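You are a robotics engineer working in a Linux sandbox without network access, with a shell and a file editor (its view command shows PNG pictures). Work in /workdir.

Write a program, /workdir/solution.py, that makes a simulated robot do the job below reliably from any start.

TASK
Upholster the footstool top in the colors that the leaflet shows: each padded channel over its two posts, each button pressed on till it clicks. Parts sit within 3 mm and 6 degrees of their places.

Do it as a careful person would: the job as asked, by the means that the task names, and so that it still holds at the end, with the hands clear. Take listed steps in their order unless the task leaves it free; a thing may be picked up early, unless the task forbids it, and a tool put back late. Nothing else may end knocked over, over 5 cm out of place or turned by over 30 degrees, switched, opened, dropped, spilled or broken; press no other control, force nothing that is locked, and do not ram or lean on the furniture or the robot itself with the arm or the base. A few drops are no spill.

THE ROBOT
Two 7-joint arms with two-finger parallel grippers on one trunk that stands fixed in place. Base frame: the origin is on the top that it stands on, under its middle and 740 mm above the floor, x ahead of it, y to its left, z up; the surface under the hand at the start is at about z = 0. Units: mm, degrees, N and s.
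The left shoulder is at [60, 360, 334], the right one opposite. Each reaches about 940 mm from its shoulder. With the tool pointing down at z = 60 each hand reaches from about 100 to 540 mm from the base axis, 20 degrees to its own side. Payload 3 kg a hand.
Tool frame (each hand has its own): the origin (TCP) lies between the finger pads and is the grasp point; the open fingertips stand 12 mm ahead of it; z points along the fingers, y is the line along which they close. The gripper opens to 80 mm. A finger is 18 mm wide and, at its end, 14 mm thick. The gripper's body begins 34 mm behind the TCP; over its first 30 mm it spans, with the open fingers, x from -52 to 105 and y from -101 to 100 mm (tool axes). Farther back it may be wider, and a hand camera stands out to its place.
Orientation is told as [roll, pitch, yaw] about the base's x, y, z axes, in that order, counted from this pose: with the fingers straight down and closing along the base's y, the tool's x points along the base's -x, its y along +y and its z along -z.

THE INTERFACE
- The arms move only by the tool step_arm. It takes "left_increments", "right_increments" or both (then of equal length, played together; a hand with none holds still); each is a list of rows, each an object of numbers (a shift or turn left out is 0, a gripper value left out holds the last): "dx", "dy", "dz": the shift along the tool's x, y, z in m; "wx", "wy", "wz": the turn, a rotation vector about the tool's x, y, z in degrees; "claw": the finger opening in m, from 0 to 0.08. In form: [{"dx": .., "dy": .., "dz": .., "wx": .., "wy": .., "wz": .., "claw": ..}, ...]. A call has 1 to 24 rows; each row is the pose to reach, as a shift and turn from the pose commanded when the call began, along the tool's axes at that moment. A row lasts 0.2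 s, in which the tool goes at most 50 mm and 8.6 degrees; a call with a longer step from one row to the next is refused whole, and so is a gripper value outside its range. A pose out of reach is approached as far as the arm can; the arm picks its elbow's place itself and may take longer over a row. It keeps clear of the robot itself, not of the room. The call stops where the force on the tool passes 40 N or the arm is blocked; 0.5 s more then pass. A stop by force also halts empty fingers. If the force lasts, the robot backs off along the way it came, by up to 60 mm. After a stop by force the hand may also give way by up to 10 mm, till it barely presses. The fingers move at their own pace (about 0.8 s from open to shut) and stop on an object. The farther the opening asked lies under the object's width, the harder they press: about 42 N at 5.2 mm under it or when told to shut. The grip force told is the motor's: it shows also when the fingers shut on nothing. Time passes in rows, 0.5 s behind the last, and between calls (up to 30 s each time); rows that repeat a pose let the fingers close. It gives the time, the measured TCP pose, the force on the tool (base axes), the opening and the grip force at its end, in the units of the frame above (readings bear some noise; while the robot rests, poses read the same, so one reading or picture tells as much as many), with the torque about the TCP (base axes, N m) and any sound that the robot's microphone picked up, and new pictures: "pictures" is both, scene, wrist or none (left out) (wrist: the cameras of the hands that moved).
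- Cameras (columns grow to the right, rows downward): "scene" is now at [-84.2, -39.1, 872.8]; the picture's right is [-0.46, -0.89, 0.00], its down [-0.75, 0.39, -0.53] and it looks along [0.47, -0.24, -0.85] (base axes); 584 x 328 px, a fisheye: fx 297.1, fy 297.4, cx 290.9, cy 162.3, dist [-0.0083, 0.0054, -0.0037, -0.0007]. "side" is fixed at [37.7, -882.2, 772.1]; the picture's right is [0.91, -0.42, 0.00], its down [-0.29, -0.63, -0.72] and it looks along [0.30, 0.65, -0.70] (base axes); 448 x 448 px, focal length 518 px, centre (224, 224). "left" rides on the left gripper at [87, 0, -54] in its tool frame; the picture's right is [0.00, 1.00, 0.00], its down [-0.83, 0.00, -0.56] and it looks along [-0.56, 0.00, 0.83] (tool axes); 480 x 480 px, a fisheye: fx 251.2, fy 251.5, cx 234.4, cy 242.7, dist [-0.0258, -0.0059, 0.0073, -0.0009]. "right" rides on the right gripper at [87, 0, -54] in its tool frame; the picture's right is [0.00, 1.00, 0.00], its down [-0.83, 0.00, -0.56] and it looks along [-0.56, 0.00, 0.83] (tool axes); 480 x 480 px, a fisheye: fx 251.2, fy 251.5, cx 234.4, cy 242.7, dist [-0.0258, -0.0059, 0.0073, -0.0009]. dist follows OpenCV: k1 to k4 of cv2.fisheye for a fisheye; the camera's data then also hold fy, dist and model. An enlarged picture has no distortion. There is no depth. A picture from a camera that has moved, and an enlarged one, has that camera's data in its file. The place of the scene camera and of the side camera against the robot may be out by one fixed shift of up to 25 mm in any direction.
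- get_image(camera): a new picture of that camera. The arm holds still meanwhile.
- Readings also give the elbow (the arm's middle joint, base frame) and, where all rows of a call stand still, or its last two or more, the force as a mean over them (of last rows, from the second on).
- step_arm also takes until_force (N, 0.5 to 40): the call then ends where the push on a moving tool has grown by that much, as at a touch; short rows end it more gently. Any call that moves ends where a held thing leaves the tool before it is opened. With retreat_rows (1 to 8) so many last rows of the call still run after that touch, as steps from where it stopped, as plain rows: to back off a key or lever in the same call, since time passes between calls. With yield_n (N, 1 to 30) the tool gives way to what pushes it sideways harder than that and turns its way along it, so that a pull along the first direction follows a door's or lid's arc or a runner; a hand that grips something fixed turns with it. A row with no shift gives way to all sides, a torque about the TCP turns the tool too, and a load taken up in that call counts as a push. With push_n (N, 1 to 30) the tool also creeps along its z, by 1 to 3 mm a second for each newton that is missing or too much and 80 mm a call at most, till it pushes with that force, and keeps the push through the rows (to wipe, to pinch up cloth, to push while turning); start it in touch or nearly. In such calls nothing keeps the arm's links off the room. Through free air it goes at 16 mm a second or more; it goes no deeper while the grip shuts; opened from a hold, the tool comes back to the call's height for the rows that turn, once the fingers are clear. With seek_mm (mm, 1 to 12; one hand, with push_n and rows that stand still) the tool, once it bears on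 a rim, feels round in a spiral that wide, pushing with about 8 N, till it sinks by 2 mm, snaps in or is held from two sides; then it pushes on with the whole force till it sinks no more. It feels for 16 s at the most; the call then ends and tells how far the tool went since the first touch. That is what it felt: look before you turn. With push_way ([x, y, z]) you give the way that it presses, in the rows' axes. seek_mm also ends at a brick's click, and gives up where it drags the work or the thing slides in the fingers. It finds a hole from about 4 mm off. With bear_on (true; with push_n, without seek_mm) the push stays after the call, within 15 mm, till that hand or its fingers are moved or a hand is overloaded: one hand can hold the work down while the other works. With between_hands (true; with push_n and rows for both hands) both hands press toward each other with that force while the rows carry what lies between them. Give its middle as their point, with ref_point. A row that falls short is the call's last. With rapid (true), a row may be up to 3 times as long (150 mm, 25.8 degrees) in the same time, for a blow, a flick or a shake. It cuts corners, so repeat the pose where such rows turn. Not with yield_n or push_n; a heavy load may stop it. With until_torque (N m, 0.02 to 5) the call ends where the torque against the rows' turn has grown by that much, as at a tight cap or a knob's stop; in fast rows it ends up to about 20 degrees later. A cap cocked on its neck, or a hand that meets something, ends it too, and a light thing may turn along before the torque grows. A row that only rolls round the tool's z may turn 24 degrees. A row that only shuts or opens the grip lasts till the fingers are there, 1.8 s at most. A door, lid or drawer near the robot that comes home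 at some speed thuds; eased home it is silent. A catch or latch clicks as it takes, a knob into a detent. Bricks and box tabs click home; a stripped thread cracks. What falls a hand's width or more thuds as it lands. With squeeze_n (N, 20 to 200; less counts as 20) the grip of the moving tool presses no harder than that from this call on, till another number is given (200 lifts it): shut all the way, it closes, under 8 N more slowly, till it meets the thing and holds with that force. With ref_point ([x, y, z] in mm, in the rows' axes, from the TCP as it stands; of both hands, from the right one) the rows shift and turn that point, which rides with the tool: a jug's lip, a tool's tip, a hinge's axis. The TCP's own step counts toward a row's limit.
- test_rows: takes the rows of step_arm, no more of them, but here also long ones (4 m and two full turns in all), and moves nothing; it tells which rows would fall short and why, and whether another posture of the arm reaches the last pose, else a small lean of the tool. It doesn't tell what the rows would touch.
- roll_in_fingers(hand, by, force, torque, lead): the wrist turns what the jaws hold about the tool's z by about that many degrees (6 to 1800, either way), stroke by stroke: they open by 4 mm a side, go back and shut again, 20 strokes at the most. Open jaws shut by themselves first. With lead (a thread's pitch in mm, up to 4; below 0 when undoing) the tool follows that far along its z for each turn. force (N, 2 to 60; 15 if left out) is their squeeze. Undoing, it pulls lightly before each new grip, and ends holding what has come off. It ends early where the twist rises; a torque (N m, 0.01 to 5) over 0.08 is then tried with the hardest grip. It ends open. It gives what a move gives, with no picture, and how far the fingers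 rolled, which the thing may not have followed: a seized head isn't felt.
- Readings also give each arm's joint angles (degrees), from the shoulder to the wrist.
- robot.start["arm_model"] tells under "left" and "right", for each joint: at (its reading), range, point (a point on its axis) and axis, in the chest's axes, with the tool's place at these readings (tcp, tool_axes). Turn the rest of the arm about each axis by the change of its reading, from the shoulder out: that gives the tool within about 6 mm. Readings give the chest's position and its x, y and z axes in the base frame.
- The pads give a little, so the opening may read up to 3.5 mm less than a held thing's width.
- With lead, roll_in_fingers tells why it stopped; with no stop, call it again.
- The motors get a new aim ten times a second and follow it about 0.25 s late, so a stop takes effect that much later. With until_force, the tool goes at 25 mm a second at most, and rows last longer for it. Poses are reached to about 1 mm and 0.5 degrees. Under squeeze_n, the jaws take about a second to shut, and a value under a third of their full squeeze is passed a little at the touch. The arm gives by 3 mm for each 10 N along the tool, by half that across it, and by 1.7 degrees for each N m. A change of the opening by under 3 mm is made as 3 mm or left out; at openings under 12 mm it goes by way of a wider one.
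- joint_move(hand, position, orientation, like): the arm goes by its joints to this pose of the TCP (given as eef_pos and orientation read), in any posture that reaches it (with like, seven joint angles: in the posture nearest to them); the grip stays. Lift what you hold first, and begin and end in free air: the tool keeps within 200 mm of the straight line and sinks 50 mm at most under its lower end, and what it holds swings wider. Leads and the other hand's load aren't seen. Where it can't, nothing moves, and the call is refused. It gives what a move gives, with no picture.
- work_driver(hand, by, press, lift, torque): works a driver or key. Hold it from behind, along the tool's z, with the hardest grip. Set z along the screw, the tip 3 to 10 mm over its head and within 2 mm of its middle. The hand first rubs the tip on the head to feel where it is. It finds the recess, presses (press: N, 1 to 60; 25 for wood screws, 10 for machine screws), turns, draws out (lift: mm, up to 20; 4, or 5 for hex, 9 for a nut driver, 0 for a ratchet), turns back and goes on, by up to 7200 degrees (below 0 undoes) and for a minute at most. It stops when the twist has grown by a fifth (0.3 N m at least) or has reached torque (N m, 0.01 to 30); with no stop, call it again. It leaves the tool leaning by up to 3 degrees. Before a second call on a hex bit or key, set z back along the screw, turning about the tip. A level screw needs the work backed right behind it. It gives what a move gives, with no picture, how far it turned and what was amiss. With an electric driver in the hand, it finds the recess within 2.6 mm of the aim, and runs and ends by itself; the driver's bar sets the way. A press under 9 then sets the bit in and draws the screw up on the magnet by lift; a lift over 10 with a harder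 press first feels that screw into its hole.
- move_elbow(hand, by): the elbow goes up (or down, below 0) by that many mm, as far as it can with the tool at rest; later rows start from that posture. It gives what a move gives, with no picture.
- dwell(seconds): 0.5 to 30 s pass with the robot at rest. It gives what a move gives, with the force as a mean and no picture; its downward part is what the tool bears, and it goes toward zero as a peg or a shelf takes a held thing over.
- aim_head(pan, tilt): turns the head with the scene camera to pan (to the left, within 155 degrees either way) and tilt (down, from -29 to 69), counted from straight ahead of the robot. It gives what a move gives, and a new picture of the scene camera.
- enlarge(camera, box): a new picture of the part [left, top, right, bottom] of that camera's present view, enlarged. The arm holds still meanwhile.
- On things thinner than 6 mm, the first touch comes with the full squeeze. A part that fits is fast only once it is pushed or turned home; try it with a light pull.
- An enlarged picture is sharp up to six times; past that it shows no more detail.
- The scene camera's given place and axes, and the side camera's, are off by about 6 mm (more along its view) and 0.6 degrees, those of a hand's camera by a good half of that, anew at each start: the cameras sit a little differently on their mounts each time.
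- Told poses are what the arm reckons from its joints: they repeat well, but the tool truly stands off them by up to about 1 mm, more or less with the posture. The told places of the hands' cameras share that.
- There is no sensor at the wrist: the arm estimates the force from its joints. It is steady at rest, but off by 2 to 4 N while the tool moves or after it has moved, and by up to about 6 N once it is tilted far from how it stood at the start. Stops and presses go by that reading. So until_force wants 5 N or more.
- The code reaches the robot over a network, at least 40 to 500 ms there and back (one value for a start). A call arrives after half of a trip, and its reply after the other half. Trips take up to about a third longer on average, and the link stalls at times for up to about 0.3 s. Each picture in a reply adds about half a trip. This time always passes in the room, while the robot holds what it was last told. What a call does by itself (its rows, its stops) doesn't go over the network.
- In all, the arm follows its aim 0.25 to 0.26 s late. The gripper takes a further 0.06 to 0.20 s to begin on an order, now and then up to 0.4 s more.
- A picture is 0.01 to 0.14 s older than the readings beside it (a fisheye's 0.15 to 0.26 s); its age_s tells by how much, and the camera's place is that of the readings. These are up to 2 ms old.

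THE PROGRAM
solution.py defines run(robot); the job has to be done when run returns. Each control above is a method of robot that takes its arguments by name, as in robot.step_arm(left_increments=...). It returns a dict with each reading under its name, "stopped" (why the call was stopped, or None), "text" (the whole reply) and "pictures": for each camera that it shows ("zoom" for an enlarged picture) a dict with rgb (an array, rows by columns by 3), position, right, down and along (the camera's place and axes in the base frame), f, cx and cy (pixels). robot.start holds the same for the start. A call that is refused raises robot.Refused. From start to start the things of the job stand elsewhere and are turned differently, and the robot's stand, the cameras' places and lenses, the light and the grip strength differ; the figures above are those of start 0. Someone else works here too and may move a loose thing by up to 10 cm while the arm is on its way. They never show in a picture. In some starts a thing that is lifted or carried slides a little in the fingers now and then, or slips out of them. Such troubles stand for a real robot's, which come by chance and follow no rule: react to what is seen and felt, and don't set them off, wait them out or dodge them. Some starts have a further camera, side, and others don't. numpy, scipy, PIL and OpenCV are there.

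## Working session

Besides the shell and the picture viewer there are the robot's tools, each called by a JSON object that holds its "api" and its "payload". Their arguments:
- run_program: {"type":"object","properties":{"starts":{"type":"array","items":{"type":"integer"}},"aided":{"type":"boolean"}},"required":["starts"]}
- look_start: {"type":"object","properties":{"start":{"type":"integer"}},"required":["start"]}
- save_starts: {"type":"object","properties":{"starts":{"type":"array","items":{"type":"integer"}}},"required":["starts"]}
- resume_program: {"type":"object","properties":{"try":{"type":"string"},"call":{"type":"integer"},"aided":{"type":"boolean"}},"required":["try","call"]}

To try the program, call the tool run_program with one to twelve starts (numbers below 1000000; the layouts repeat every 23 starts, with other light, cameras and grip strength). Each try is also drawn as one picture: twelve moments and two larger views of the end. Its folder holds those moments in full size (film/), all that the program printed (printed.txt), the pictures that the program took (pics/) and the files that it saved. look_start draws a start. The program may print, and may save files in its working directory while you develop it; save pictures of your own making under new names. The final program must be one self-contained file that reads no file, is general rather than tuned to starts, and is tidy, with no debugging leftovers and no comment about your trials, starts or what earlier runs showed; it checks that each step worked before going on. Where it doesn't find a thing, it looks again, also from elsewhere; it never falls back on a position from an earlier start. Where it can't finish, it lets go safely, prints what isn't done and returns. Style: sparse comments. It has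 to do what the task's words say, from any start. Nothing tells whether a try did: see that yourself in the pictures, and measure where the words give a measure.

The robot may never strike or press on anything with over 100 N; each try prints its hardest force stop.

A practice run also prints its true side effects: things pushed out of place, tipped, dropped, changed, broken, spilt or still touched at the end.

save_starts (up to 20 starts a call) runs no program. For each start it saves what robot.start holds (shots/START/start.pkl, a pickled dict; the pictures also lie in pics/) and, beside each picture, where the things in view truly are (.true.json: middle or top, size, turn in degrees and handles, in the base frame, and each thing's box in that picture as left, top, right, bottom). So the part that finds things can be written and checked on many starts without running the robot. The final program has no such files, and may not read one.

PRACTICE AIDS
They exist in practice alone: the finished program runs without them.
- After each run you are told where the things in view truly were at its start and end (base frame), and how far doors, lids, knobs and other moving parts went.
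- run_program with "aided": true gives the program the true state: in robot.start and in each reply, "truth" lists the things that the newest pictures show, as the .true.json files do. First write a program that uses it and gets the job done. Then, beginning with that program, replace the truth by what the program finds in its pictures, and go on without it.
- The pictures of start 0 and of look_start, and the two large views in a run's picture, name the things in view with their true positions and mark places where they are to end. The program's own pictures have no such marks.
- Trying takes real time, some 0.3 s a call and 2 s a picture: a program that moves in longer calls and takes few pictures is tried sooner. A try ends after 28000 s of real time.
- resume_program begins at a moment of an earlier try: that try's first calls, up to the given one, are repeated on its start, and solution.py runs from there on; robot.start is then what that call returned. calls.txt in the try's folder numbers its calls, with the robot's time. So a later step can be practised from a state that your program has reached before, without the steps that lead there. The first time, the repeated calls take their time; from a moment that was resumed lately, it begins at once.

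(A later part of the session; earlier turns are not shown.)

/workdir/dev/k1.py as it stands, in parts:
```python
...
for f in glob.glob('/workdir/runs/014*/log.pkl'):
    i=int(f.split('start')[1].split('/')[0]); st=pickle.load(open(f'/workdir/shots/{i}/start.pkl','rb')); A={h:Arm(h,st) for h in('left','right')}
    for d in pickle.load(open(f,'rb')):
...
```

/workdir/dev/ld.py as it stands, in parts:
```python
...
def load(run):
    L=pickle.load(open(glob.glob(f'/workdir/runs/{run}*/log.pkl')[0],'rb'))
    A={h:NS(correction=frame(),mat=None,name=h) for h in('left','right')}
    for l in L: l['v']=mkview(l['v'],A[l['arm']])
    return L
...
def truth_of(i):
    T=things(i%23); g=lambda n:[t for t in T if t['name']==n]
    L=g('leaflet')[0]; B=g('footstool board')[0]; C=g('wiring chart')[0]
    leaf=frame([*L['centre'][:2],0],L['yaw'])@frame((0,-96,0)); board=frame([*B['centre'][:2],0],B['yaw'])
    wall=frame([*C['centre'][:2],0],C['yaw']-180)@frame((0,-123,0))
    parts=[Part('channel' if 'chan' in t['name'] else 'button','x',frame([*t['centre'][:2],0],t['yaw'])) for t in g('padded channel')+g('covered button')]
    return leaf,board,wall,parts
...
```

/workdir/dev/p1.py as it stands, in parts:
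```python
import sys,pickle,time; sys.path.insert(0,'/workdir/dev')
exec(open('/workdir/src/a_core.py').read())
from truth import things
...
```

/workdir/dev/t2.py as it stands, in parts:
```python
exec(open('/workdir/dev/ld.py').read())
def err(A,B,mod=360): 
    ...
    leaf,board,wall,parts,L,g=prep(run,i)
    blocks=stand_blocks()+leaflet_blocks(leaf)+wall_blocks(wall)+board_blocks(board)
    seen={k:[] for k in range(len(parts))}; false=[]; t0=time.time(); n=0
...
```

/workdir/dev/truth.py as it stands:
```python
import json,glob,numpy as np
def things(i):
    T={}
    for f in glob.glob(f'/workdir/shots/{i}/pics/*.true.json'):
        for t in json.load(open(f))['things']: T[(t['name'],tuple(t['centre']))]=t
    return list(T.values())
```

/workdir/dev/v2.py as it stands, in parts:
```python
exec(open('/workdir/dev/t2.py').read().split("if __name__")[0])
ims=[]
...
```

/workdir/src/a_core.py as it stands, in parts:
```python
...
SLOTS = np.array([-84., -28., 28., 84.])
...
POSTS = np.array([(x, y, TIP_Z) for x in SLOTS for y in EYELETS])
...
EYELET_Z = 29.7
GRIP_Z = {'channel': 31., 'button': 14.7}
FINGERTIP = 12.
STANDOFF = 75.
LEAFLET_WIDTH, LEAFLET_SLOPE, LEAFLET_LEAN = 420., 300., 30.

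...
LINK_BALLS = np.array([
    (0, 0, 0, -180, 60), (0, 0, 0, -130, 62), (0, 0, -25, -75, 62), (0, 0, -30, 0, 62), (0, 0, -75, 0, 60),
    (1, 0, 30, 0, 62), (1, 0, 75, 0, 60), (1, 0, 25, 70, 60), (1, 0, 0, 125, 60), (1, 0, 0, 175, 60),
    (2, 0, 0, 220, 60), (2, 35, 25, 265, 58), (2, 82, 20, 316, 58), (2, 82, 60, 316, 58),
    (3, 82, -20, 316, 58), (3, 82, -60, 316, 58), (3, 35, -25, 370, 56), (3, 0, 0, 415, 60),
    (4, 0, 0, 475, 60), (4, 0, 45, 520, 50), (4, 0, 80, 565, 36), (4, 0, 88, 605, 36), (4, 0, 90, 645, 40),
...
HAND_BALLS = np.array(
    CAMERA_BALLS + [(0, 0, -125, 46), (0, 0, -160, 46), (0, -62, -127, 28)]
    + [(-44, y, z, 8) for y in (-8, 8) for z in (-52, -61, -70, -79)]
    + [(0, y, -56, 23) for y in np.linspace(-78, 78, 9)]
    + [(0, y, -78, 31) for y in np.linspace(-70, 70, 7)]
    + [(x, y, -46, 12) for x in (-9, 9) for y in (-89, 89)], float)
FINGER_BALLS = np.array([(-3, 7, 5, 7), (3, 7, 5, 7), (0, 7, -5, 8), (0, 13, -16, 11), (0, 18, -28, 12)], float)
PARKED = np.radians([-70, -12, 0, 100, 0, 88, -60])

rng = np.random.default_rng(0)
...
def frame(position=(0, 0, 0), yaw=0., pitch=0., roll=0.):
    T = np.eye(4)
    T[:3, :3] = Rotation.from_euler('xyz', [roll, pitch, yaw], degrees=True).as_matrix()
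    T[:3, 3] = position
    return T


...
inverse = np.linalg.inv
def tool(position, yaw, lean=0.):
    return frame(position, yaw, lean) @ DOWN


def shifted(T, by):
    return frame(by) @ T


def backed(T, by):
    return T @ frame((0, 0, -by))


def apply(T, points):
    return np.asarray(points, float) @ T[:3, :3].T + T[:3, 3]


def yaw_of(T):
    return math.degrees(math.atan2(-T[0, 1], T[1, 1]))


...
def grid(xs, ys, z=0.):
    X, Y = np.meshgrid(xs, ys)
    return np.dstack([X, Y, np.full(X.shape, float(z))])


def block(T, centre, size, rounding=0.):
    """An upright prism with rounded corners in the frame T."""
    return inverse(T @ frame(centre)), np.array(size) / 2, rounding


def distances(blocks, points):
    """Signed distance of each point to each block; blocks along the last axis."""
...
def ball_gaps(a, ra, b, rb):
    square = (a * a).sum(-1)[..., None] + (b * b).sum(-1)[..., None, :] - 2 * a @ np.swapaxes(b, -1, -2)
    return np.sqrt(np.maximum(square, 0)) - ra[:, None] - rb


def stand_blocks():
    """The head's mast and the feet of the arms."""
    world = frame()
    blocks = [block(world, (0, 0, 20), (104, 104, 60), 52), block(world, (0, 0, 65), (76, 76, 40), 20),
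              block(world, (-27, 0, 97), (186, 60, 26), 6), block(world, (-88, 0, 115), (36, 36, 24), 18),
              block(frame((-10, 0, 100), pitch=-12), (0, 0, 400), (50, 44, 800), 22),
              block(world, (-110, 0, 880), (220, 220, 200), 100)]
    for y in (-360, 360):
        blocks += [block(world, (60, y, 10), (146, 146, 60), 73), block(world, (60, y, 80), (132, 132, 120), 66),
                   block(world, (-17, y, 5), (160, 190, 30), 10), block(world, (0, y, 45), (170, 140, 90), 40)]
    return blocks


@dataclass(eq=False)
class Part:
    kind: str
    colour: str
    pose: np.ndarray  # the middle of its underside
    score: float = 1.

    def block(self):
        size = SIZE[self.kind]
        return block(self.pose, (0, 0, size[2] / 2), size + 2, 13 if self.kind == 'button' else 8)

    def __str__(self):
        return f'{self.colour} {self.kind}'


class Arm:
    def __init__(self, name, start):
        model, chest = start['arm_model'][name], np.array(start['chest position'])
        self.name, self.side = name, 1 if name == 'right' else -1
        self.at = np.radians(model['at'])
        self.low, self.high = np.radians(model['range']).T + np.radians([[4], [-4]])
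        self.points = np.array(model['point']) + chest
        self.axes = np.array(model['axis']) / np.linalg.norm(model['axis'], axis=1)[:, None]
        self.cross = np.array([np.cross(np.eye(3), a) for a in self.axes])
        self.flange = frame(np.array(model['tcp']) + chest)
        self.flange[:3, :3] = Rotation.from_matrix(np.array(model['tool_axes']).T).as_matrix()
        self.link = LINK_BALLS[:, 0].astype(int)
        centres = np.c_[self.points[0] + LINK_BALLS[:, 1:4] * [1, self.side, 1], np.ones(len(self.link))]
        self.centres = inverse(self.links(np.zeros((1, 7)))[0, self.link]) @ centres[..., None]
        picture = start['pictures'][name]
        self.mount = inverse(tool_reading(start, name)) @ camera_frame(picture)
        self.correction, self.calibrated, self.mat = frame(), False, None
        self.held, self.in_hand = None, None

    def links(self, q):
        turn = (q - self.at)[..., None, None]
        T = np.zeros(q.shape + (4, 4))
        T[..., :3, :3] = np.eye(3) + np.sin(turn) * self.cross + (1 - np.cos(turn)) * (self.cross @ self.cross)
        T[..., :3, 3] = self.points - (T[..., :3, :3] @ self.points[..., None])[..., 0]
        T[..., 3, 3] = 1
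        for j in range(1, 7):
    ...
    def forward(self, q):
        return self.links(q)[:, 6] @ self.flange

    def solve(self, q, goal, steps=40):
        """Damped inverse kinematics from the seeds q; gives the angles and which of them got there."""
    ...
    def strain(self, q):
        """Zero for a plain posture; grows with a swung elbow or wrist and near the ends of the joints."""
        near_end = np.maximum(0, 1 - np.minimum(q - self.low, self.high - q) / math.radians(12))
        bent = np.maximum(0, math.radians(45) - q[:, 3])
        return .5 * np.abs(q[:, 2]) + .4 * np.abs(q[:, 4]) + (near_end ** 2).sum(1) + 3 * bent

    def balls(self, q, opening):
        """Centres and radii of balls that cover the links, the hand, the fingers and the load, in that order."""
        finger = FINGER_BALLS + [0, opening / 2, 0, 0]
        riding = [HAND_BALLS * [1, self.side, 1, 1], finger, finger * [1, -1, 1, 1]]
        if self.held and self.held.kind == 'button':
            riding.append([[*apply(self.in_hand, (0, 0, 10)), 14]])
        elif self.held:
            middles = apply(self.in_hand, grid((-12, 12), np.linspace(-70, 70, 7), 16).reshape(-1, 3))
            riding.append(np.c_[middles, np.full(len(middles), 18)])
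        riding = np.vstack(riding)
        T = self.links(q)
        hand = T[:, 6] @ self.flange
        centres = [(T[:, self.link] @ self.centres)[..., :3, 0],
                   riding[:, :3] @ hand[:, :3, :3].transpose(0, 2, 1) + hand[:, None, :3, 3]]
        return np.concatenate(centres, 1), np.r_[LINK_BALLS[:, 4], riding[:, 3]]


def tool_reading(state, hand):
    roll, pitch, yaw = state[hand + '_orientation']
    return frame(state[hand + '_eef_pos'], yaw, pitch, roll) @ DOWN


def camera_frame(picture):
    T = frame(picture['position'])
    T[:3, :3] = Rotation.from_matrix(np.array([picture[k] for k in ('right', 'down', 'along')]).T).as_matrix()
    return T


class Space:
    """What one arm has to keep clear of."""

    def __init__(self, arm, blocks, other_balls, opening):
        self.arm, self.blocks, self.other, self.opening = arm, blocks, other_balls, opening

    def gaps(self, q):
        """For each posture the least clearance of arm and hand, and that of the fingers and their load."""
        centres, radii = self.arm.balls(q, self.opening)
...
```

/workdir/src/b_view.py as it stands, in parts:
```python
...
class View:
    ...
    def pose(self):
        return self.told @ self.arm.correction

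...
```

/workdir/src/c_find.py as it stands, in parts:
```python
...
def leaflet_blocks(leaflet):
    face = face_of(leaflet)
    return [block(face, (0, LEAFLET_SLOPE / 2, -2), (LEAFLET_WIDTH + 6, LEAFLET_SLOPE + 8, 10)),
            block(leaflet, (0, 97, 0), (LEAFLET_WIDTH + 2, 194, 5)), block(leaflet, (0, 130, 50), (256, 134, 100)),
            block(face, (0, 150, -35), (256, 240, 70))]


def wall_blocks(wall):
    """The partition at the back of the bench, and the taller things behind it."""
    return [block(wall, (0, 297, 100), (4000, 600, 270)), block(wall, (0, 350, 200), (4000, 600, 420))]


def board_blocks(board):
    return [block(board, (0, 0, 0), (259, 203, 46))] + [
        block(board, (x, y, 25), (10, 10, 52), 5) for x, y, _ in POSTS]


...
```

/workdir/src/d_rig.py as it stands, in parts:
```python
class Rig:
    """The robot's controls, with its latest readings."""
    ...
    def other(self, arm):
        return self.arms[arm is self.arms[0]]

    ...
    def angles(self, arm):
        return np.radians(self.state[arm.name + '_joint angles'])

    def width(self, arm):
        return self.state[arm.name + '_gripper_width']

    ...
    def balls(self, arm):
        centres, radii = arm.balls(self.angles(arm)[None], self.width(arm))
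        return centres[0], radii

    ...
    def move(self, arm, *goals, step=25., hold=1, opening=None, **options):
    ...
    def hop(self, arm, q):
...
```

View /workdir/v/a.png

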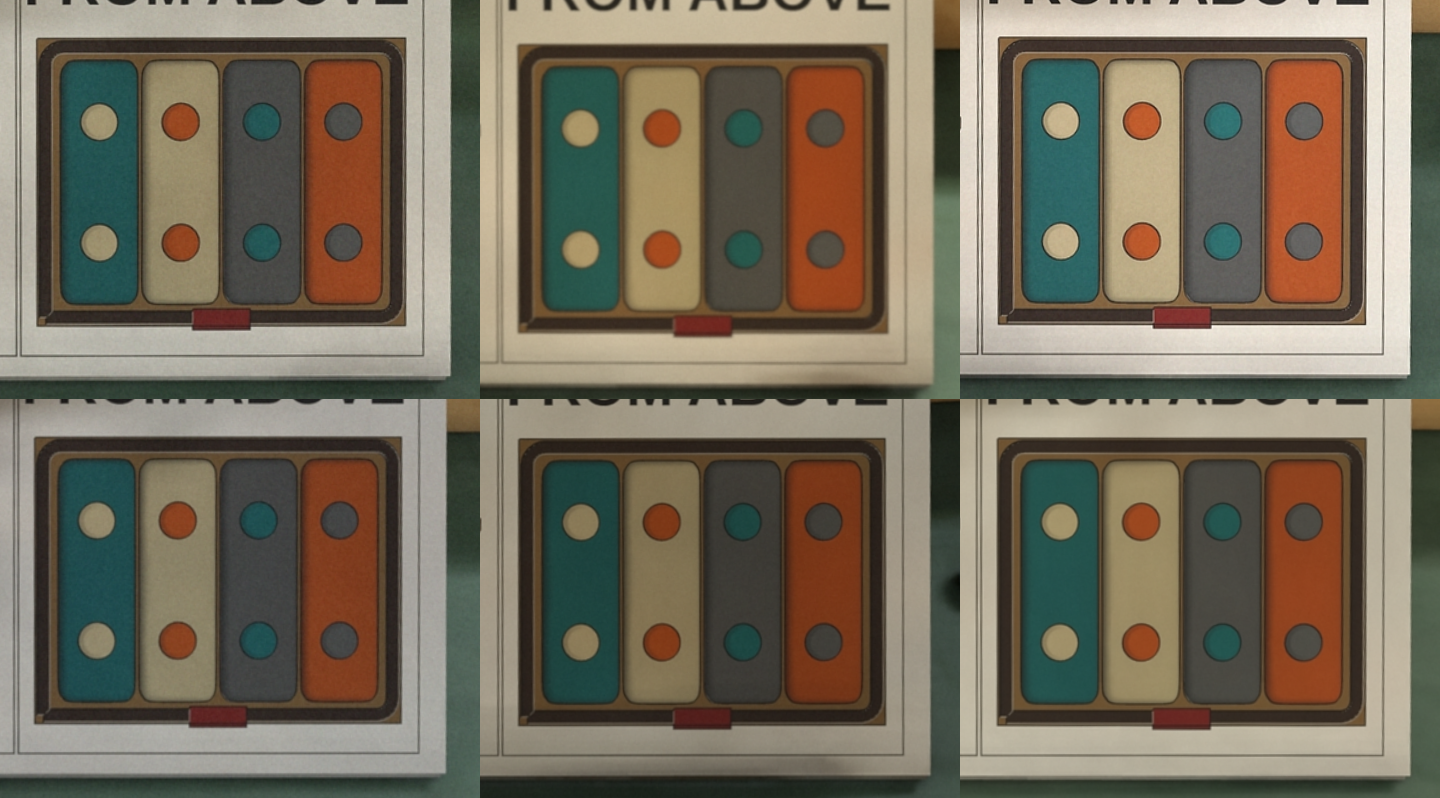

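View /workdir/v/b.png

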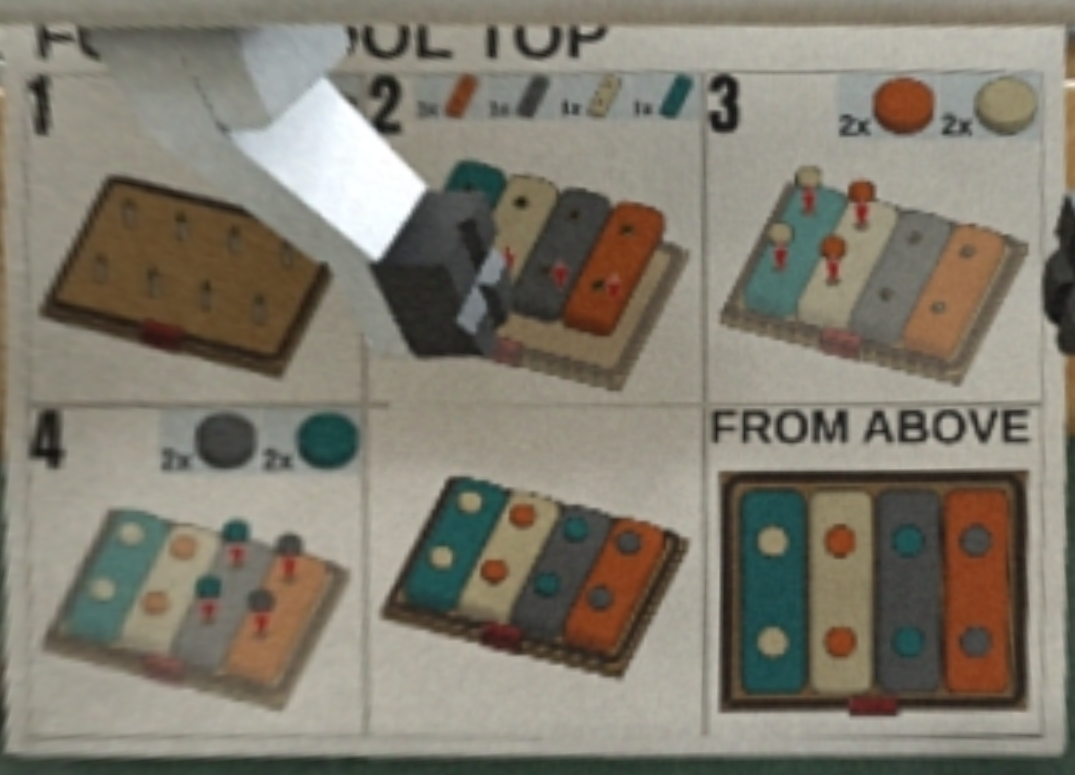

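```bash
cd /workdir && python3 - <<'EOF'
s=open('src/a_core.py').read()
head=s[:s.index('class Space:')]
head=head.replace('''def stand_blocks():
    """The head's mast and the feet of the arms."""
    world = frame()
    blocks = [block(world, (0, 0, 20), (104, 104, 60), 52), block(world, (0, 0, 65), (76, 76, 40), 20),
              block(world, (-27, 0, 97), (186, 60, 26), 6), block(world, (-88, 0, 115), (36, 36, 24), 18),
              block(frame((-10, 0, 100), pitch=-12), (0, 0, 400), (50, 44, 800), 22),
              block(world, (-110, 0, 880), (220, 220, 200), 100)]
    for y in (-360, 360):
        blocks += [block(world, (60, y, 10), (146, 146, 60), 73), block(world, (60, y, 80), (132, 132, 120), 66),
                   block(world, (-17, y, 5), (160, 190, 30), 10), block(world, (0, y, 45), (170, 140, 90), 40)]
    return blocks
''','''MAST = [block(frame(), *shape) for shape in (
    ((0, 0, 20), (104, 104, 60), 52), ((0, 0, 65), (76, 76, 40), 20), ((-27, 0, 97), (186, 60, 26), 6),
    ((-88, 0, 115), (36, 36, 24), 18), ((-110, 0, 880), (220, 220, 200), 100))] + [
    block(frame((-10, 0, 100), pitch=-12), (0, 0, 400), (50, 44, 800), 22)]
FEET = [block(frame((0, y, 0)), *shape) for y in (-360, 360) for shape in (
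    ((60, 0, 10), (146, 146, 60), 73), ((60, 0, 80), (132, 132, 120), 66), ((-17, 0, 5), (160, 190, 30), 10),
    ((0, 0, 45), (170, 140, 90), 40))]
''')
head=head.replace('''        picture = start['pictures'][name]
        self.mount = inverse(tool_reading(start, name)) @ camera_frame(picture)
        self.correction, self.calibrated, self.mat = frame(), False, None
        self.held, self.in_hand = None, None
''','''        self.picture = start['pictures'][name]
        self.mount = inverse(tool_reading(start, name)) @ camera_frame(self.picture)
        self.correction, self.mat = frame(), None
        self.held, self.way_out = None, []
''')
a=head.index('    def balls(self, q, opening):'); b=head.index('def tool_reading')
head=head[:a]+'''    def riding(self, opening, load=None):
        """Balls in the tool frame that cover the hand, the fingers and the load, in that order."""
        finger = FINGER_BALLS + [0, opening / 2, 0, 0]
        balls = [HAND_BALLS * [1, self.side, 1, 1], finger, finger * [1, -1, 1, 1]]
        return np.vstack(balls + ([load.balls()] if load else []))

    def balls(self, q, riding):
        """For each posture the centres of the balls on the links and on the tool; and their radii."""
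        T = self.links(q)
        centres = [(T[:, self.link] @ self.centres)[..., :3, 0], carried(T[:, 6] @ self.flange, riding)]
        return np.concatenate(centres, 1), np.r_[LINK_BALLS[:, 4], riding[:, 3]]


def carried(poses, balls):
    return balls[:, :3] @ np.swapaxes(poses[..., :3, :3], -1, -2) + poses[..., None, :3, 3]


'''+head[b:]
head=head.replace('''    pose: np.ndarray  # the middle of its underside
''','''    pose: np.ndarray  # the middle of its underside; in the tool frame while it is held
''').replace('''    def __str__(self):
        return f'{self.colour}''','''    def balls(self):
        if self.kind == 'button':
            return np.array([[*apply(self.pose, (0, 0, 10)), 14]])
        return np.c_[apply(self.pose, grid((-12, 12), np.linspace(-70, 70, 7), 16).reshape(-1, 3)), np.full(14, 17)]

    def __str__(self):
        return f'{self.colour}''')
head=head.replace('''STANDOFF = 75.
''','''OPENING = {'channel': 62., 'button': 34.}
TURNS = {'channel': (0, 180), 'button': range(0, 360, 10)}
''').replace("GRIP_Z = {'channel': 31., 'button': 14.7}\n","").replace("PARKED = np.radians([-70, -12, 0, 100, 0, 88, -60])","""PARKED = np.radians([(azimuth, -12, 0, 100, 0, 88, -60) for azimuth in (-70, -125, -25)])

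# Least clearance of the body, of the fingers and from the robot itself; the height that counts as the table.
TRANSIT, CLOSE = (12, 10, 38, 50), (0, 0, 20, -1)""")
head=head.rstrip('\n')+'\n'
open('src/a_core.py','w').write(head)
open('src/a_space.py','w').write('''

@dataclass
class Way:
    """By the joints to the gate, then in straight legs by way of near to the goal."""
    cost: float
    q: np.ndarray
    gate: np.ndarray
    near: np.ndarray
    goal: np.ndarray


class Space:
    """What one arm has to keep clear of."""
    ASIDE = np.array([(0, 0, 50), (0, 0, 75)] + [
        (r * math.cos(a), r * math.sin(a), z) for r, z in ((25, 55), (50, 55), (50, 90), (90, 55))
        for a in np.arange(8) * math.tau / 8])

    def __init__(self, arm, blocks, other_balls, opening, load):
        self.arm, self.blocks, self.other = arm, MAST + blocks, other_balls
        self.riding, self.empty = arm.riding(opening, load), arm.riding(opening)

    def slacks(self, centres, radii, fingers, margins):
        """Room to spare for the body, the fingers and from the robot; the last so many balls count as fingers."""
        room = np.minimum(distances(self.blocks, centres).min(-1), centres[..., 2] - margins[3]) - radii
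        robot = np.minimum(distances(FEET, centres).min(-1) - radii, ball_gaps(centres, radii, *self.other).min(-1) - 5)
        return np.stack([room[..., :-fingers].min(-1), room[..., -fingers:].min(-1), robot.min(-1)], -1) - margins[:3]

    def hand(self, poses, margins, loaded=True):
        riding = self.riding if loaded else self.empty
        return self.slacks(carried(poses, riding), riding[:, 3], len(riding) - len(HAND_BALLS), margins)

    def whole(self, q, margins, loaded=True):
        riding = self.riding if loaded else self.empty
        centres, radii = self.arm.balls(q, riding)
        elbow, wrist, hand = np.searchsorted(self.arm.link, (2, 5, 6))
        slacks = self.slacks(centres[:, elbow:], radii[elbow:], len(riding) - len(HAND_BALLS), margins)
        for first, until, extra in ((wrist - 4, elbow + 1, 16), (hand, wrist - 4, 25)):
            own = ball_gaps(centres[:, first:], radii[first:], centres[:, :until], radii[:until]).min((1, 2))
            slacks[:, 2] = np.minimum(slacks[:, 2], own + extra - margins[2])
        return slacks

    def free(self, q):
        return self.whole(q, TRANSIT).min(-1)

    def solutions(self, goals, count, now):
        """Postures for the goals, some of them found from the present one; with the goal number of each."""
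        index = np.repeat(np.arange(len(goals)), count)
        seeds = self.arm.seeds(goals, count)
        seeds[count - 1::count] = now
        q, good = self.arm.solve(seeds, goals[index])
        return q[good], index[good]

    def effort(self, q, now):
        return self.arm.strain(q) + .06 * np.linalg.norm(q - now, axis=1)

    def postures(self, goals, now, count=8):
        """Clear postures in free air for any of the goals, the best first; with their goal numbers."""
        q, index = self.solutions(np.array(goals), count, now)
        if len(q):
            order = np.argsort(self.effort(q, now))
            order = order[self.free(q[order]) > 1]
            q, index = q[order], index[order]
        return q, index

    def way(self, goals, now):
        """The best way to any of the goals, or None."""
        def tightness(slacks):
            cost = (np.maximum(0, 1 - slacks / (25, 4, 12)) ** 2 * (2.5, .5, 1.5)).sum(-1)
            return np.where(slacks.min(-1) < 0, np.inf, cost + 2 * np.maximum(0, 1 - slacks[..., 0] / 5))

        goals = np.array(goals)
        cost = tightness(np.min([self.hand(backed(goals, d), CLOSE, False) for d in (0, 12, 25)], 0))
        best = [i for i in np.argsort(cost + .05 * rng.random(len(cost)))[:18] if np.isfinite(cost[i])]
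        if not best:
            return None
        goals, cost = goals[best], cost[best]
        nears = backed(goals, 25)
        legs = np.tile(nears[:, None, None], (1, len(self.ASIDE), 3, 1, 1))
        legs[..., :3, 3] += self.ASIDE[:, None] * np.array([.3, .65, 1])[:, None]
        extra = tightness(self.hand(legs, CLOSE).min(2)) + np.linalg.norm(self.ASIDE - (0, 0, 50), axis=1) / 200
        extra[self.hand(legs[:, :, 2], TRANSIT).min(-1) < 2] = np.inf
        legs, cost = legs[np.arange(len(legs)), extra.argmin(1)], np.maximum(cost, extra.min(1))
        q, index = self.solutions(goals, max(6, 48 // len(goals)), now)
        cost = cost[index]
        for poses in (goals, nears, legs[:, 1], legs[:, 2]):
            if not len(q):
                return None
            q, good = self.arm.solve(q, poses[index], 8)
            cost = np.maximum(cost, tightness(self.whole(q, CLOSE, False) + (1, 1, 1)) + self.effort(q, now))
            good &= np.isfinite(cost)
            q, index, cost = q[good], index[good], cost[good]
        for i in np.argsort(cost):
            if self.free(q[i:i + 1]) > 0:
                return Way(cost[i], q[i], legs[index[i], 2], nears[index[i]], goals[index[i]])
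        return None

    def route(self, start, end):
        """Joint angles to pass through from start to end, by a lazily checked roadmap."""
        arm, ends = self.arm, np.array([start, end])
        at_ends, poses = self.free(ends), arm.forward(ends)

        def clear(a, b):
            q = np.linspace(a, b, 2 + int(np.abs(b - a).max() / .025))
            away = np.abs(q[:, None] - ends).max(-1)
            return (self.free(q) >= np.minimum(2, (at_ends - 1.5 + 30 * away).min(1))).all()

        if clear(start, end):
            return [end]
        for spread in (30, 70, 140, 250, 300):
            share = rng.random((240, 1))
            share[:60] = share[:60].round()
            seeds = start + share * (end - start) + rng.standard_normal((240, 7)) * spread / 600
            goals = arm.forward(np.clip(seeds, arm.low, arm.high))
            goals[::2, :3, 3] = poses[0, :3, 3] + share[::2] * (poses[1, :3, 3] - poses[0, :3, 3])
            goals[:, :3, 3] += rng.standard_normal((240, 3)) * [spread, spread, 0]
            goals[:, 2, 3] = np.maximum(goals[:, 2, 3], poses[:, 2, 3].min()) + rng.random(240) * spread
            nodes = arm.solve(seeds, goals, 15)[0]
            nodes = np.vstack([ends, nodes[self.free(nodes) > 8]])
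            spots = arm.forward(nodes)[:, :3, 3]
            length = (np.linalg.norm((nodes[:, None] - nodes) * [1, 1, 1, 1, .7, .7, .4], axis=-1)
                      + np.linalg.norm(spots[:, None] - spots, axis=-1) / 400 + .25)
            checked = set()
            for _ in range(100 + spread):
                total, before = dijkstra(length, indices=0, return_predecessors=True)
                if not np.isfinite(total[1]):
                    break
                path = [1]
                while path[0]:
                    path.insert(0, before[path[0]])
                for edge in zip(path, path[1:]):
                    if edge not in checked and not clear(*nodes[list(edge)]):
                        length[edge] = length[edge[::-1]] = np.inf
                        break
                    checked.add(edge)
                else:
                    return list(nodes[path[1:]])
        return None


def hops(arm, a, b):
    """Splits a move of the joints so that the tool stays near a straight line in each piece."""
    spots = arm.forward(np.linspace(a, b, 9))[:, :3, 3]
    bulge = np.linalg.norm(spots - np.linspace(spots[0], spots[-1], 9), axis=1).max()
    sag = min(spots[0, 2], spots[-1, 2]) - spots[:, 2].min()
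    if bulge < 110 and sag < 25 and np.abs(b - a).max() < 2.4:
        return [b]
    return hops(arm, a, (a + b) / 2) + hops(arm, (a + b) / 2, b)


def grip(kind, lean=0, shift=0):
    """The tool's pose in the part's frame; a positive shift leaves more of the part on the camera's side."""
    depth = FINGERTIP * math.cos(math.radians(lean)) + 9 * abs(math.sin(math.radians(lean)))
    return tool((0, shift, 31 if kind == 'channel' else 2.7 + depth), 90, lean)


# Penalty, lean and shift.
GRIPS = {'channel': sorted((bool(lean) + abs(lean) / 40 + abs(shift) / 60 + (shift < -25), lean, shift)
                           for lean in (0, -10, 10, -20, 20, 30) for shift in (0, -25, 25, -50, 50)),
         'button': sorted((bool(lean) + abs(lean) / 40 + abs(shift) / 10, lean, shift)
                          for lean in (0, -10, 10, -20, 20, -28, 30, 40, 50) for shift in (0, -4, 4))}


def tool_goals(pose, load):
    """The poses of the tool that hold the load at that pose."""
    return [pose @ frame(yaw=turn) @ inverse(load.pose) for turn in TURNS[load.kind]]


def parking(other, spot, now):
    """Where the other arm waits during work at the spot: where it is, if that leaves room."""
    options = PARKED[np.argsort(np.abs(PARKED - now).max(1) > .1, kind='stable')]
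    centres = other.balls(options, other.riding(80))[0][:, np.searchsorted(other.link, 3):]
    room = np.linalg.norm(centres[..., :2] - spot[:2], axis=-1).min(1)
    return options[np.minimum(room, min(300, np.linalg.norm(spot[:2] - other.points[0, :2]) - 20)).argmax()]
''')
for f in ('b_view','c_find'):
    t=open(f'src/{f}.py').read().replace('stand_blocks()','MAST + FEET'); open(f'src/{f}.py','w').write(t)
t=open('dev/t2.py').read().replace('stand_blocks()','MAST + FEET'); open('dev/t2.py','w').write(t)
EOF
cat > dev/p3.py <<'EOF'
exec(open('/workdir/dev/ld.py').read())
for i in map(int,sys.argv[1:]):
    st=pickle.load(open(f'/workdir/shots/{i}/start.pkl','rb')); arms=[Arm(h,st) for h in('left','right')]
    leaf,board,wall,parts=truth_of(i); t0=time.time(); out=[]; wall=wall@frame((0,-4,0))
    fix=leaflet_blocks(leaf)+wall_blocks(wall); full=board_blocks(board)+[block(board,(0,0,23),(224,172,46)),block(board,(0,0,29),(196,110,58))]
    def way(a,bl,pose,kind,lean=0,shift=0):
        o=arms[1-arms.index(a)]; c,r=o.balls(parking(o,pose[:3,3],PARKED[0])[None],o.riding(80)); load=Part(kind,'x',inverse(grip(kind,lean,shift)))
        return Space(a,bl,(c[0],r),OPENING[kind],load).way(tool_goals(pose,load),PARKED[0])
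    pl=[]
    for a in arms:
        for x in SLOTS:
            for sh in(0,25,-25,50):
                w=way(a,fix,board@frame((x,0,14)),'channel',0,sh)
                if w and w.cost<1.5: break
            pl.append('%.1f%s'%(w.cost,'@%d'%sh if sh else '') if w else '-')
        pl.append('b%.1f |'%max((lambda w:w.cost if w else 99)(way(a,fix,board@frame((x,y,43)),'button')) for x,y,_ in POSTS[[0,1,6,7]]))
    for p in parts:
        bl=fix+(full if p.kind=='button' else board_blocks(board))+[o.block() for o in parts if o is not p and (p.kind=='channel' or o.kind=='button')]; best=None
        for pen,lean,sh in GRIPS[p.kind]:
            if best and pen>best[0]-.3: break
            for a in arms:
                w=way(a,bl,p.pose,p.kind,lean,sh)
                if w and (not best or w.cost+pen<best[0]):
                    o=arms[1-arms.index(a)]; sl=Space(a,bl,(np.array([[0,0,5000.]]),np.ones(1)),OPENING[p.kind],None).hand(w.goal[None],CLOSE)[0]
                    best=(w.cost+pen,a.name[0],lean,sh,np.round(sl).astype(int).tolist(),np.round(w.gate[:3,3]-w.near[:3,3]).astype(int).tolist())
        if not best or best[0]>1.5: out.append('\n    %s %s %s'%(p.kind[0],p.pose[:2,3].astype(int).tolist(),best and '%.1f %s lean %d shift %d slack %s gate %s'%best))
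    print(i,'place',*pl,round(time.time()-t0),*out,flush=True)
EOF
export OMP_NUM_THREADS=1 OPENBLAS_NUM_THREADS=1; (python3 dev/p3.py $(seq 0 11) > v/o1.txt 2>&1 & python3 dev/p3.py $(seq 12 22) > v/o2.txt 2>&1; wait); cat v/o1.txt v/o2.txt
```

```text
0 place 0.2 0.2 0.2 0.2 b1.1 | - 3.2@50 0.9@25 0.3 b3.9 | 15 
    c [316, -472] 1.8 r lean 0 shift 50 slack [33, 20, 136] gate [0, 0, 50] 
    b [287, -575] 1.7 r lean 10 shift 0 slack [49, 5, 130] gate [0, 0, 50] 
    b [169, -335] None
1 place 0.2 0.2 0.2 0.2 b0.2 | 0.7 0.4 0.2 0.1 b2.4 | 18 
    b [213, -524] 1.8 r lean 0 shift 0 slack [49, 4, 33] gate [0, 0, 50]
2 place 0.2 0.2 0.2 0.2 b0.2 | 0.2 0.2 0.2 0.2 b0.3 | 26 
    b [237, 275] 2.4 r lean 10 shift -4 slack [33, 5, 18] gate [0, 0, 50] 
    b [266, 334] 2.3 r lean 20 shift 0 slack [25, 5, 31] gate [0, 0, 50] 
    b [679, -76] 2.4 r lean -20 shift 0 slack [12, 5, 488] gate [0, -25, 55]
3 place 0.4 0.2 0.2 0.2 b0.7 | 2.8@50 2.7@50 1.1 0.2 b3.3 | 24 
    b [0, 213] 1.5 r lean 0 shift -4 slack [49, 4, 8] gate [0, 0, 50] 
    b [264, 315] 1.7 r lean -20 shift 0 slack [25, 5, 22] gate [0, 0, 50] 
    b [94, -50] 2.7 l lean -28 shift 0 slack [10, 6, 85] gate [0, 0, 50] 
    b [340, -339] 1.6 l lean 0 shift 0 slack [14, 4, 108] gate [0, 0, 50]
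4 place 0.2 0.2 0.2 0.2 b0.2 | 0.2 0.2 0.2 0.2 b0.3 | 14 
    c [168, -243] 1.9 l lean -10 shift -25 slack [43, 20, 12] gate [18, 18, 55] 
    b [192, 309] 2.3 r lean -20 shift -4 slack [25, 5, 11] gate [25, 0, 55] 
    b [68, 72] 2.3 r lean -20 shift 0 slack [15, 5, 79] gate [0, 0, 50] 
    b [309, -334] 1.8 l lean -20 shift 0 slack [25, 5, 55] gate [0, 0, 50]
5 place 0.2 0.2 0.2 0.2 b0.2 | 0.2 0.3 1.0 1.1@25 b3.4 | 9 
    b [135, 263] 2.1 r lean -20 shift 0 slack [25, 5, 5] gate [0, -25, 55] 
    b [275, -416] 1.9 r lean 0 shift 0 slack [49, 4, 48] gate [0, 0, 50] 
    b [44, -239] None
6 place 0.5 0.2 0.2 0.2 b0.7 | 0.2 0.2 0.2 0.2 b0.2 | 13 
    c [82, 195] 2.1 r lean 0 shift 50 slack [32, 20, 12] gate [0, 0, 50] 
    b [4, 84] 2.8 r lean -28 shift 0 slack [10, 6, 50] gate [0, 0, 50] 
    b [-53, 226] 4.0 r lean -20 shift -4 slack [25, 5, 5] gate [0, 0, 50] 
    b [226, 340] None 
    b [640, -14] 3.5 r lean 40 shift 0 slack [9, 6, 472] gate [0, -25, 55]
7 place 0.2 0.2 0.2 0.2 b0.2 | 0.2 0.2 0.2 0.2 b0.2 | 16 
    b [208, 247] 1.6 r lean -10 shift 0 slack [20, 5, 57] gate [0, 0, 50] 
    b [-59, 54] 4.8 r lean 50 shift 4 slack [4, 6, 75] gate [-18, 18, 55]
8 place 0.2 0.2 0.2 - b99.0 | 1.0 2.5@50 2.8@50 - b99.0 | 15 
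    c [99, -74] 3.0 r lean 30 shift 50 slack [21, 19, 183] gate [0, 0, 50] 
    b [260, 307] 1.8 r lean -20 shift 0 slack [20, 5, 21] gate [0, 0, 50] 
    b [373, -67] 1.5 r lean 10 shift 0 slack [18, 5, 244] gate [0, 0, 50]
9 place 0.2 0.2 0.2 0.2 b0.2 | 0.2 0.3 0.9 1.0@25 b3.5 | 17 
    c [258, -454] 2.3 r lean 30 shift 0 slack [23, 19, 66] gate [0, 0, 50] 
    b [606, -433] 1.5 r lean 0 shift 0 slack [13, 4, 353] gate [0, -90, 55]
10 place 0.2 0.2 0.2 0.7@50 b99.0 | 0.7 3.6@50 3.4@50 3.9@50 b99.0 | 25 
    b [187, 316] 2.2 r lean -20 shift 0 slack [25, 5, 12] gate [25, 0, 55] 
    b [49, 203] 1.7 r lean -10 shift 0 slack [43, 5, 11] gate [25, 0, 55] 
    b [290, 253] 2.7 l lean 0 shift 0 slack [9, 4, 90] gate [-35, 35, 55]
11 place 0.5@50 0.2 0.2 0.2 b99.0 | 4.0@50 3.1@50 2.2@50 0.6 b99.0 | 15 
    b [76, -83] 2.8 l lean 20 shift 0 slack [10, 5, 66] gate [0, 0, 50] 
    b [370, 261] 4.9 l lean 10 shift -4 slack [4, 5, 134] gate [-35, 35, 55]
12 place 0.2 0.2 0.2 0.2 b0.2 | 0.2 0.2 0.2 0.2 b0.5 | 26 
    b [21, 163] 2.4 r lean -10 shift 0 slack [28, 5, 10] gate [0, 0, 50]
13 place 0.2 0.2 0.2 0.2 b0.2 | 0.2 0.2 0.2 0.2 b0.5 | 15 
    b [314, 336] None 
    b [39, 133] 1.9 r lean -20 shift 0 slack [25, 5, 24] gate [0, 0, 50] 
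    b [621, -76] 1.9 r lean -20 shift 0 slack [23, 5, 438] gate [25, 0, 55]
14 place 0.2 0.2 0.2 0.2 b0.2 | 0.3 0.4 0.4 0.2 b1.1 | 9 
    c [274, -383] 2.2 l lean 0 shift 50 slack [50, 20, 72] gate [0, 0, 50] 
    b [334, 277] None 
    b [6, 213] 1.7 r lean 0 shift 0 slack [44, 4, 3] gate [0, -25, 55]
15 place 0.2 0.2 0.2 0.2 b0.2 | 3.4@50 2.3@50 0.7 0.2 b3.2 | 13 
    b [125, 267] 3.4 r lean -28 shift -4 slack [10, 6, 8] gate [0, 0, 50] 
    b [324, -340] 1.9 l lean 20 shift 0 slack [26, 5, 96] gate [0, 0, 50]
16 place 0.2 0.2 0.2 0.2 b0.2 | 0.3 0.4 0.4 0.2 b1.1 | 22 
    b [97, -28] 2.7 l lean -28 shift 0 slack [10, 6, 116] gate [25, 0, 55] 
    b [264, -414] 2.0 r lean 0 shift 0 slack [49, 4, 21] gate [0, 0, 50]
17 place 0.2 0.2 0.2 0.2 b0.2 | 0.2 0.2 0.7 2.5@50 b2.4 | 17 
    b [-8, 81] 3.8 r lean -28 shift -4 slack [10, 6, 45] gate [0, 0, 50] 
    b [205, 225] 1.5 r lean -10 shift 0 slack [24, 5, 69] gate [0, 0, 50] 
    b [222, 337] 2.3 r lean -20 shift 0 slack [25, 5, 39] gate [0, 0, 50] 
    b [297, -407] 1.9 r lean 0 shift 0 slack [49, 4, 70] gate [0, 0, 50]
18 place 0.2 0.2 0.2 0.2 b0.2 | 0.2 0.2 0.2 0.2 b0.3 | 13 
    c [-40, 151] 2.8 r lean -20 shift -25 slack [26, 19, 7] gate [0, 0, 50] 
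    c [226, -335] 2.6 l lean 30 shift 25 slack [47, 19, 39] gate [25, 0, 55] 
    b [313, 227] 3.6 l lean -10 shift 0 slack [10, 5, 80] gate [-35, 35, 55]
19 place 0.2 0.2 0.2 0.2 b0.2 | 0.6 0.8 0.8 0.5 b2.7 | 19 
    c [-76, 145] 2.9 r lean 0 shift 0 slack [19, 20, 38] gate [0, 0, 50] 
    b [325, 62] 1.5 r lean 0 shift 0 slack [6, 4, 213] gate [0, 0, 50] 
    b [210, 296] 2.4 r lean 30 shift 0 slack [24, 6, 17] gate [0, 0, 50]
20 place 0.2 0.2 0.2 0.2 b0.3 | 0.4 0.2 0.2 0.2 b1.3 | 15 
    c [289, -340] 1.5 l lean 0 shift 50 slack [65, 20, 34] gate [18, 18, 55] 
    b [342, 446] 1.7 l lean -20 shift 0 slack [25, 5, 173] gate [0, 0, 50]
21 place 0.2 0.2 0.2 0.2 b0.2 | 0.2 0.2 0.2 0.2 b0.4 | 32 
    c [281, -393] 1.9 l lean 20 shift 0 slack [58, 19, 60] gate [0, 0, 50] 
    b [36, 133] 2.0 r lean 0 shift 0 slack [11, 4, 42] gate [0, 0, 50] 
    b [236, 332] 2.0 r lean -20 shift 0 slack [25, 5, 16] gate [0, 0, 50] 
    b [325, 291] 7.6 l lean -10 shift 4 slack [5, 5, 84] gate [-50, 0, 55]
22 place 0.2 0.2 0.2 0.2 b0.6 | 2.0@50 2.1@50 1.8@50 1.0@50 b3.2 | 16 
    b [68, 52] 3.4 l lean 40 shift 0 slack [10, 6, 111] gate [25, 0, 55]
```

```bash
cd /workdir && cat > dev/p4.py <<'EOF'
exec(open('/workdir/dev/ld.py').read())
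cases=[(0,169,-335),(5,44,-239),(6,226,340),(13,314,336),(14,334,277),(21,325,291),(11,370,261),(7,-59,54)]
for i,x,y in cases:
    st=pickle.load(open(f'/workdir/shots/{i}/start.pkl','rb')); arms=[Arm(h,st) for h in('left','right')]
    leaf,board,wall,parts=truth_of(i); wall=wall@frame((0,-4,0)); p=[p for p in parts if abs(p.pose[0,3]-x)+abs(p.pose[1,3]-y)<3][0]
    fix=leaflet_blocks(leaf)+wall_blocks(wall); full=board_blocks(board)+[block(board,(0,0,23),(224,172,46)),block(board,(0,0,29),(196,110,58))]
    bl=fix+full+[o.block() for o in parts if o is not p and o.kind=='button']
    print(i,x,y,'leaf',np.round(apply(inverse(leaf),p.pose[:3,3])[:2]),'yaw',round(yaw_of(leaf)),'wall',np.round(apply(inverse(wall),p.pose[:3,3])[1]),'board',np.round(apply(inverse(board),p.pose[:3,3])[:2]))
    for a in arms:
        S=Space(a,bl,(np.array([[0,0,5000.]]),np.ones(1)),34,None); res=[]
        for lean in range(-35,61,5):
            for sh in(0,-4,4):
                G=np.array([p.pose@frame(yaw=t)@grip('button',lean,sh) for t in range(0,360,5)]); sl=S.hand(G,CLOSE)
                for g,s in zip(G,sl):
                    res.append((round(float(min(s[0],s[2],s[1]+6)),1),lean,sh,round(yaw_of(g)),np.round(s).astype(int).tolist(),g))
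        res.sort(key=lambda r:-r[0]); top=res[:40]
        q,ix=S.solutions(np.array([r[-1] for r in top]),16,PARKED[0]); w=S.whole(q,CLOSE) if len(q) else []
        k=np.argmax(np.minimum(w[:,0],w[:,2])) if len(q) else None
        print('   ',a.name,[r[:5] for r in res[:2]],'ik',k is not None and (top[ix[k]][:4],np.round(w[k]).tolist()))
for i in(8,10,11):
    leaf,board,wall,parts=truth_of(i); print(i,'base in board',np.round(apply(inverse(board),[60,-360,0])))
EOF
python3 dev/p4.py
```

```text
0 169 -335 leaf [ 155. -300.] yaw -89 wall -515.0 board [-125. -154.]
    left [(0.1, -25, 0, -166, [1, 6, 0]), (-0.5, -25, -4, -166, [0, 6, 4])] ik ((0.1, -25, 0, -166), [1.0, 6.0, 0.0])
    right [(0.1, -25, 0, -166, [1, 6, 0]), (-0.5, -25, -4, -166, [0, 6, 4])] ik ((0.1, -25, 0, -166), [1.0, 6.0, 0.0])
5 44 -239 leaf [ 103. -436.] yaw -90 wall -640.0 board [  88. -292.]
    left [(-0.1, -20, -4, -94, [25, 5, 0]), (-0.3, -25, -4, -94, [16, 6, 0])] ik ((-0.1, -20, -4, -94), [7.0, 5.0, -0.0])
    right [(-0.1, -20, -4, -94, [25, 5, 0]), (-0.3, -25, -4, -94, [16, 6, 0])] ik ((-0.1, -20, -4, -94), [25.0, 5.0, -0.0])
6 226 340 leaf [-282.   80.] yaw -44 wall -134.0 board [-285.  203.]
    left [(11.6, 25, 0, 43, [13, 6, 25]), (11.6, 25, 0, 48, [17, 6, 18])] ik ((10.2, 5, 0, -57), [3.0, 4.0, 11.0])
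    right [(11.6, 25, 0, 43, [12, 6, 25]), (11.6, 25, 0, 48, [17, 6, 18])] ik ((10.2, 5, 0, 163), [22.0, 4.0, 22.0])
13 314 336 leaf [-259.  125.] yaw -50 wall -75.0 board [-312.  276.]
    left [(9.1, 5, 0, 52, [9, 4, 80]), (8.4, 5, 4, 52, [8, 4, 83])] ik ((3.1, -10, 4, 32), [3.0, 5.0, 53.0])
    right [(9.1, 5, 0, 52, [9, 4, 80]), (8.4, 5, 4, 52, [8, 4, 83])] ik ((3.0, 5, 0, 57), [0.0, 4.0, 43.0])
14 334 277 leaf [-260.  156.] yaw -45 wall -52.0 board [-235.  298.]
    left [(11.6, -25, 0, 32, [12, 6, 90]), (11.6, -25, 4, 32, [15, 6, 93])] ik ((11.0, -15, -4, 27), [13.0, 5.0, 75.0])
    right [(7.2, 50, -4, -143, [7, 6, 71]), (5.5, 50, 0, -138, [6, 6, 75])] ik ((7.2, 50, -4, -143), [7.0, 6.0, 71.0])
21 325 291 leaf [-271.  115.] yaw -45 wall -99.0 board [-301.  246.]
    left [(11.9, 35, 0, 161, [13, 6, 51]), (11.9, 35, 0, 166, [16, 6, 50])] ik ((10.9, 30, 0, 161), [11.0, 6.0, 12.0])
    right [(11.9, 35, 0, 161, [13, 6, 51]), (11.9, 35, 0, 166, [16, 6, 50])] ik ((11.8, 30, 4, 166), [17.0, 6.0, 40.0])
11 370 261 leaf [-257.  115.] yaw -46 wall -89.0 board [399. 199.]
    left [(10.6, 10, 0, 57, [11, 5, 137]), (10.3, 10, 0, 52, [10, 5, 140])] ik ((4.2, 10, -4, 62), [2.0, 5.0, 119.0])
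    right [(10.6, 10, 0, 57, [11, 5, 137]), (10.3, 10, 0, 52, [10, 5, 140])] ik ((9.4, 45, 4, 167), [9.0, 6.0, 25.0])
7 -59 54 leaf [-324. -346.] yaw -46 wall -538.0 board [-386. -208.]
    left [(6.6, -30, -4, -96, [7, 3, 59]), (6.6, -30, -4, -91, [7, 4, 59])] ik ((6.6, -30, -4, -81), [7.0, 6.0, 24.0])
    right [(6.6, -30, -4, -96, [7, 3, 59]), (6.6, -30, -4, -91, [7, 4, 59])] ik ((6.3, 50, 4, 89), [6.0, 4.0, 24.0])
8 base in board [241. -51.   0.]
10 base in board [256.  19.   0.]
11 base in board [-263.  -10.    0.]
```

```bash
cd /workdir && cat runs/015_start10/printed.txt | cut -c1-330 | head; cat > src/d_rig.py.new <<'EOF'
EOF
rm src/d_rig.py.new; python3 - <<'EOF'
s=open('/workdir/src/d_rig.py').read()
s=s.replace('''        centres, radii = arm.balls(self.angles(arm)[None], self.width(arm))''','''        centres, radii = arm.balls(self.angles(arm)[None], arm.riding(self.width(arm), arm.held))''')
open('/workdir/src/d_rig.py','w').write(s)
EOF
cat > dev/collect6.py <<'EOF'

import pickle,time,re
def run(robot):
    rig=Rig(robot); L=[]
    T={t['name']:t for t in robot.start['truth']}; Lf=T['leaflet']
    leaf=frame([*Lf['centre'][:2],0],Lf['yaw'])@frame((0,-96,0))
    safe=[block(leaf,(0,100,130),(480,240,280)),block(leaf,(0,400,100),(4000,420,230)),block(leaf,(0,480,200),(900,400,420)),block(frame(),(400,0,0),(1600,1400,120))]
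    def space(a): return Space(a,safe,rig.balls(rig.other(a)),34,None)
    def travel(a,q):
        for n in space(a).route(rig.angles(a),q):
            for h in hops(a,rig.angles(a),n): rig.hop(a,h)
    for a in rig.arms:
        p=rig.pose(a); rig.move(a,shifted(p,(0,0,410-p[2,3])),step=40,hold=2,opening=34)
    a,o=rig.arms; travel(o,PARKED[1])
    for az in (10,50,95):
        u=np.array([math.cos(math.radians(az)),math.sin(math.radians(az)),0]); c=np.array([60,-360,0.])
        for name,dy,lean,z in(('back',180,0,15),('back',180,-25,17),('end',90,0,15),('end',90,0,45),('cam',0,45,17),('diag',135,0,15)):
            g=lambda r,z:tool(c+u*r+[0,0,z],az+dy,lean)
            q,_=space(a).postures([g(250,110)],rig.angles(a),30)
            if not len(q): print(az,name,'none'); continue
            try: travel(a,q[0])
            except Exception as e: print(az,name,str(e)[:60]); continue
            lo,hi=60,240
            for _ in range(7):
                r=(lo+hi)/2
                rows=rig.rows(a,[g(240,z),g(r,z)],25); t=robot.test_rows(left_increments=rows)['text']
                if 'fall short' in t: lo=r; last=t
                else: hi=r
            ri=a.riding(34); d=distances(FEET[:4],apply(g(hi,z),ri[:,:3]))-ri[:,3:]; n=len(HAND_BALLS)
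            print(az,name,lean,z,'r',round(hi),'hand',np.round(d[:n].min(0)),'fing',np.round(d[n:].min(0)),re.sub(r'.*fall short','',last.replace('\n',' '))[:90])
EOF
cat src/a_core.py src/a_space.py src/b_view.py src/c_find.py src/d_rig.py dev/collect6.py > solution.py
```

```text
90 84 5.7 left hand would fall short: row 3, 4, 5, 6 (row 3: the arm would meet the robot's body; short by 12.0 mm and 0.0 degrees; no clear posture reaches the last pose from here; it does with the tool turned by [-22.0, 20.0, 0.0] degrees about the base axes)
90 100 -10.0 left hand would fall short: row 3, 4, 5, 6, 7 (row 3: the arm would meet the robot's body; short by 9.0 mm and 0.0 degrees; no clear posture reaches the last pose from here)
90 115 -12.0 left hand would fall short: row 3, 4, 5, 6, 7 (row 3: the arm would meet the robot's body; short by 19.0 mm and 0.0 degrees; no clear posture reaches the last pose from here)
-90 84 5.7 left hand would fall short: row 3, 4, 5, 6 (row 3: the arm would meet the robot's body; short by 12.0 mm and 0.0 degrees; no clear posture reaches the last pose from here; it does with the tool turned by [-22.0, 20.0, 0.0] degrees about the base axes)
-90 100 -10.0 left hand would fall short: row 3, 4, 5, 6, 7 (row 3: the arm would meet the robot's body; short by 9.0 mm and 0.0 degrees; no clear posture reaches the last pose from here)
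-90 115 -12.0 left hand would fall short: row 3, 4, 5, 6, 7 (row 3: the arm would meet the robot's body; short by 19.0 mm and 0.0 degrees; no clear posture reaches the last pose from here)
```

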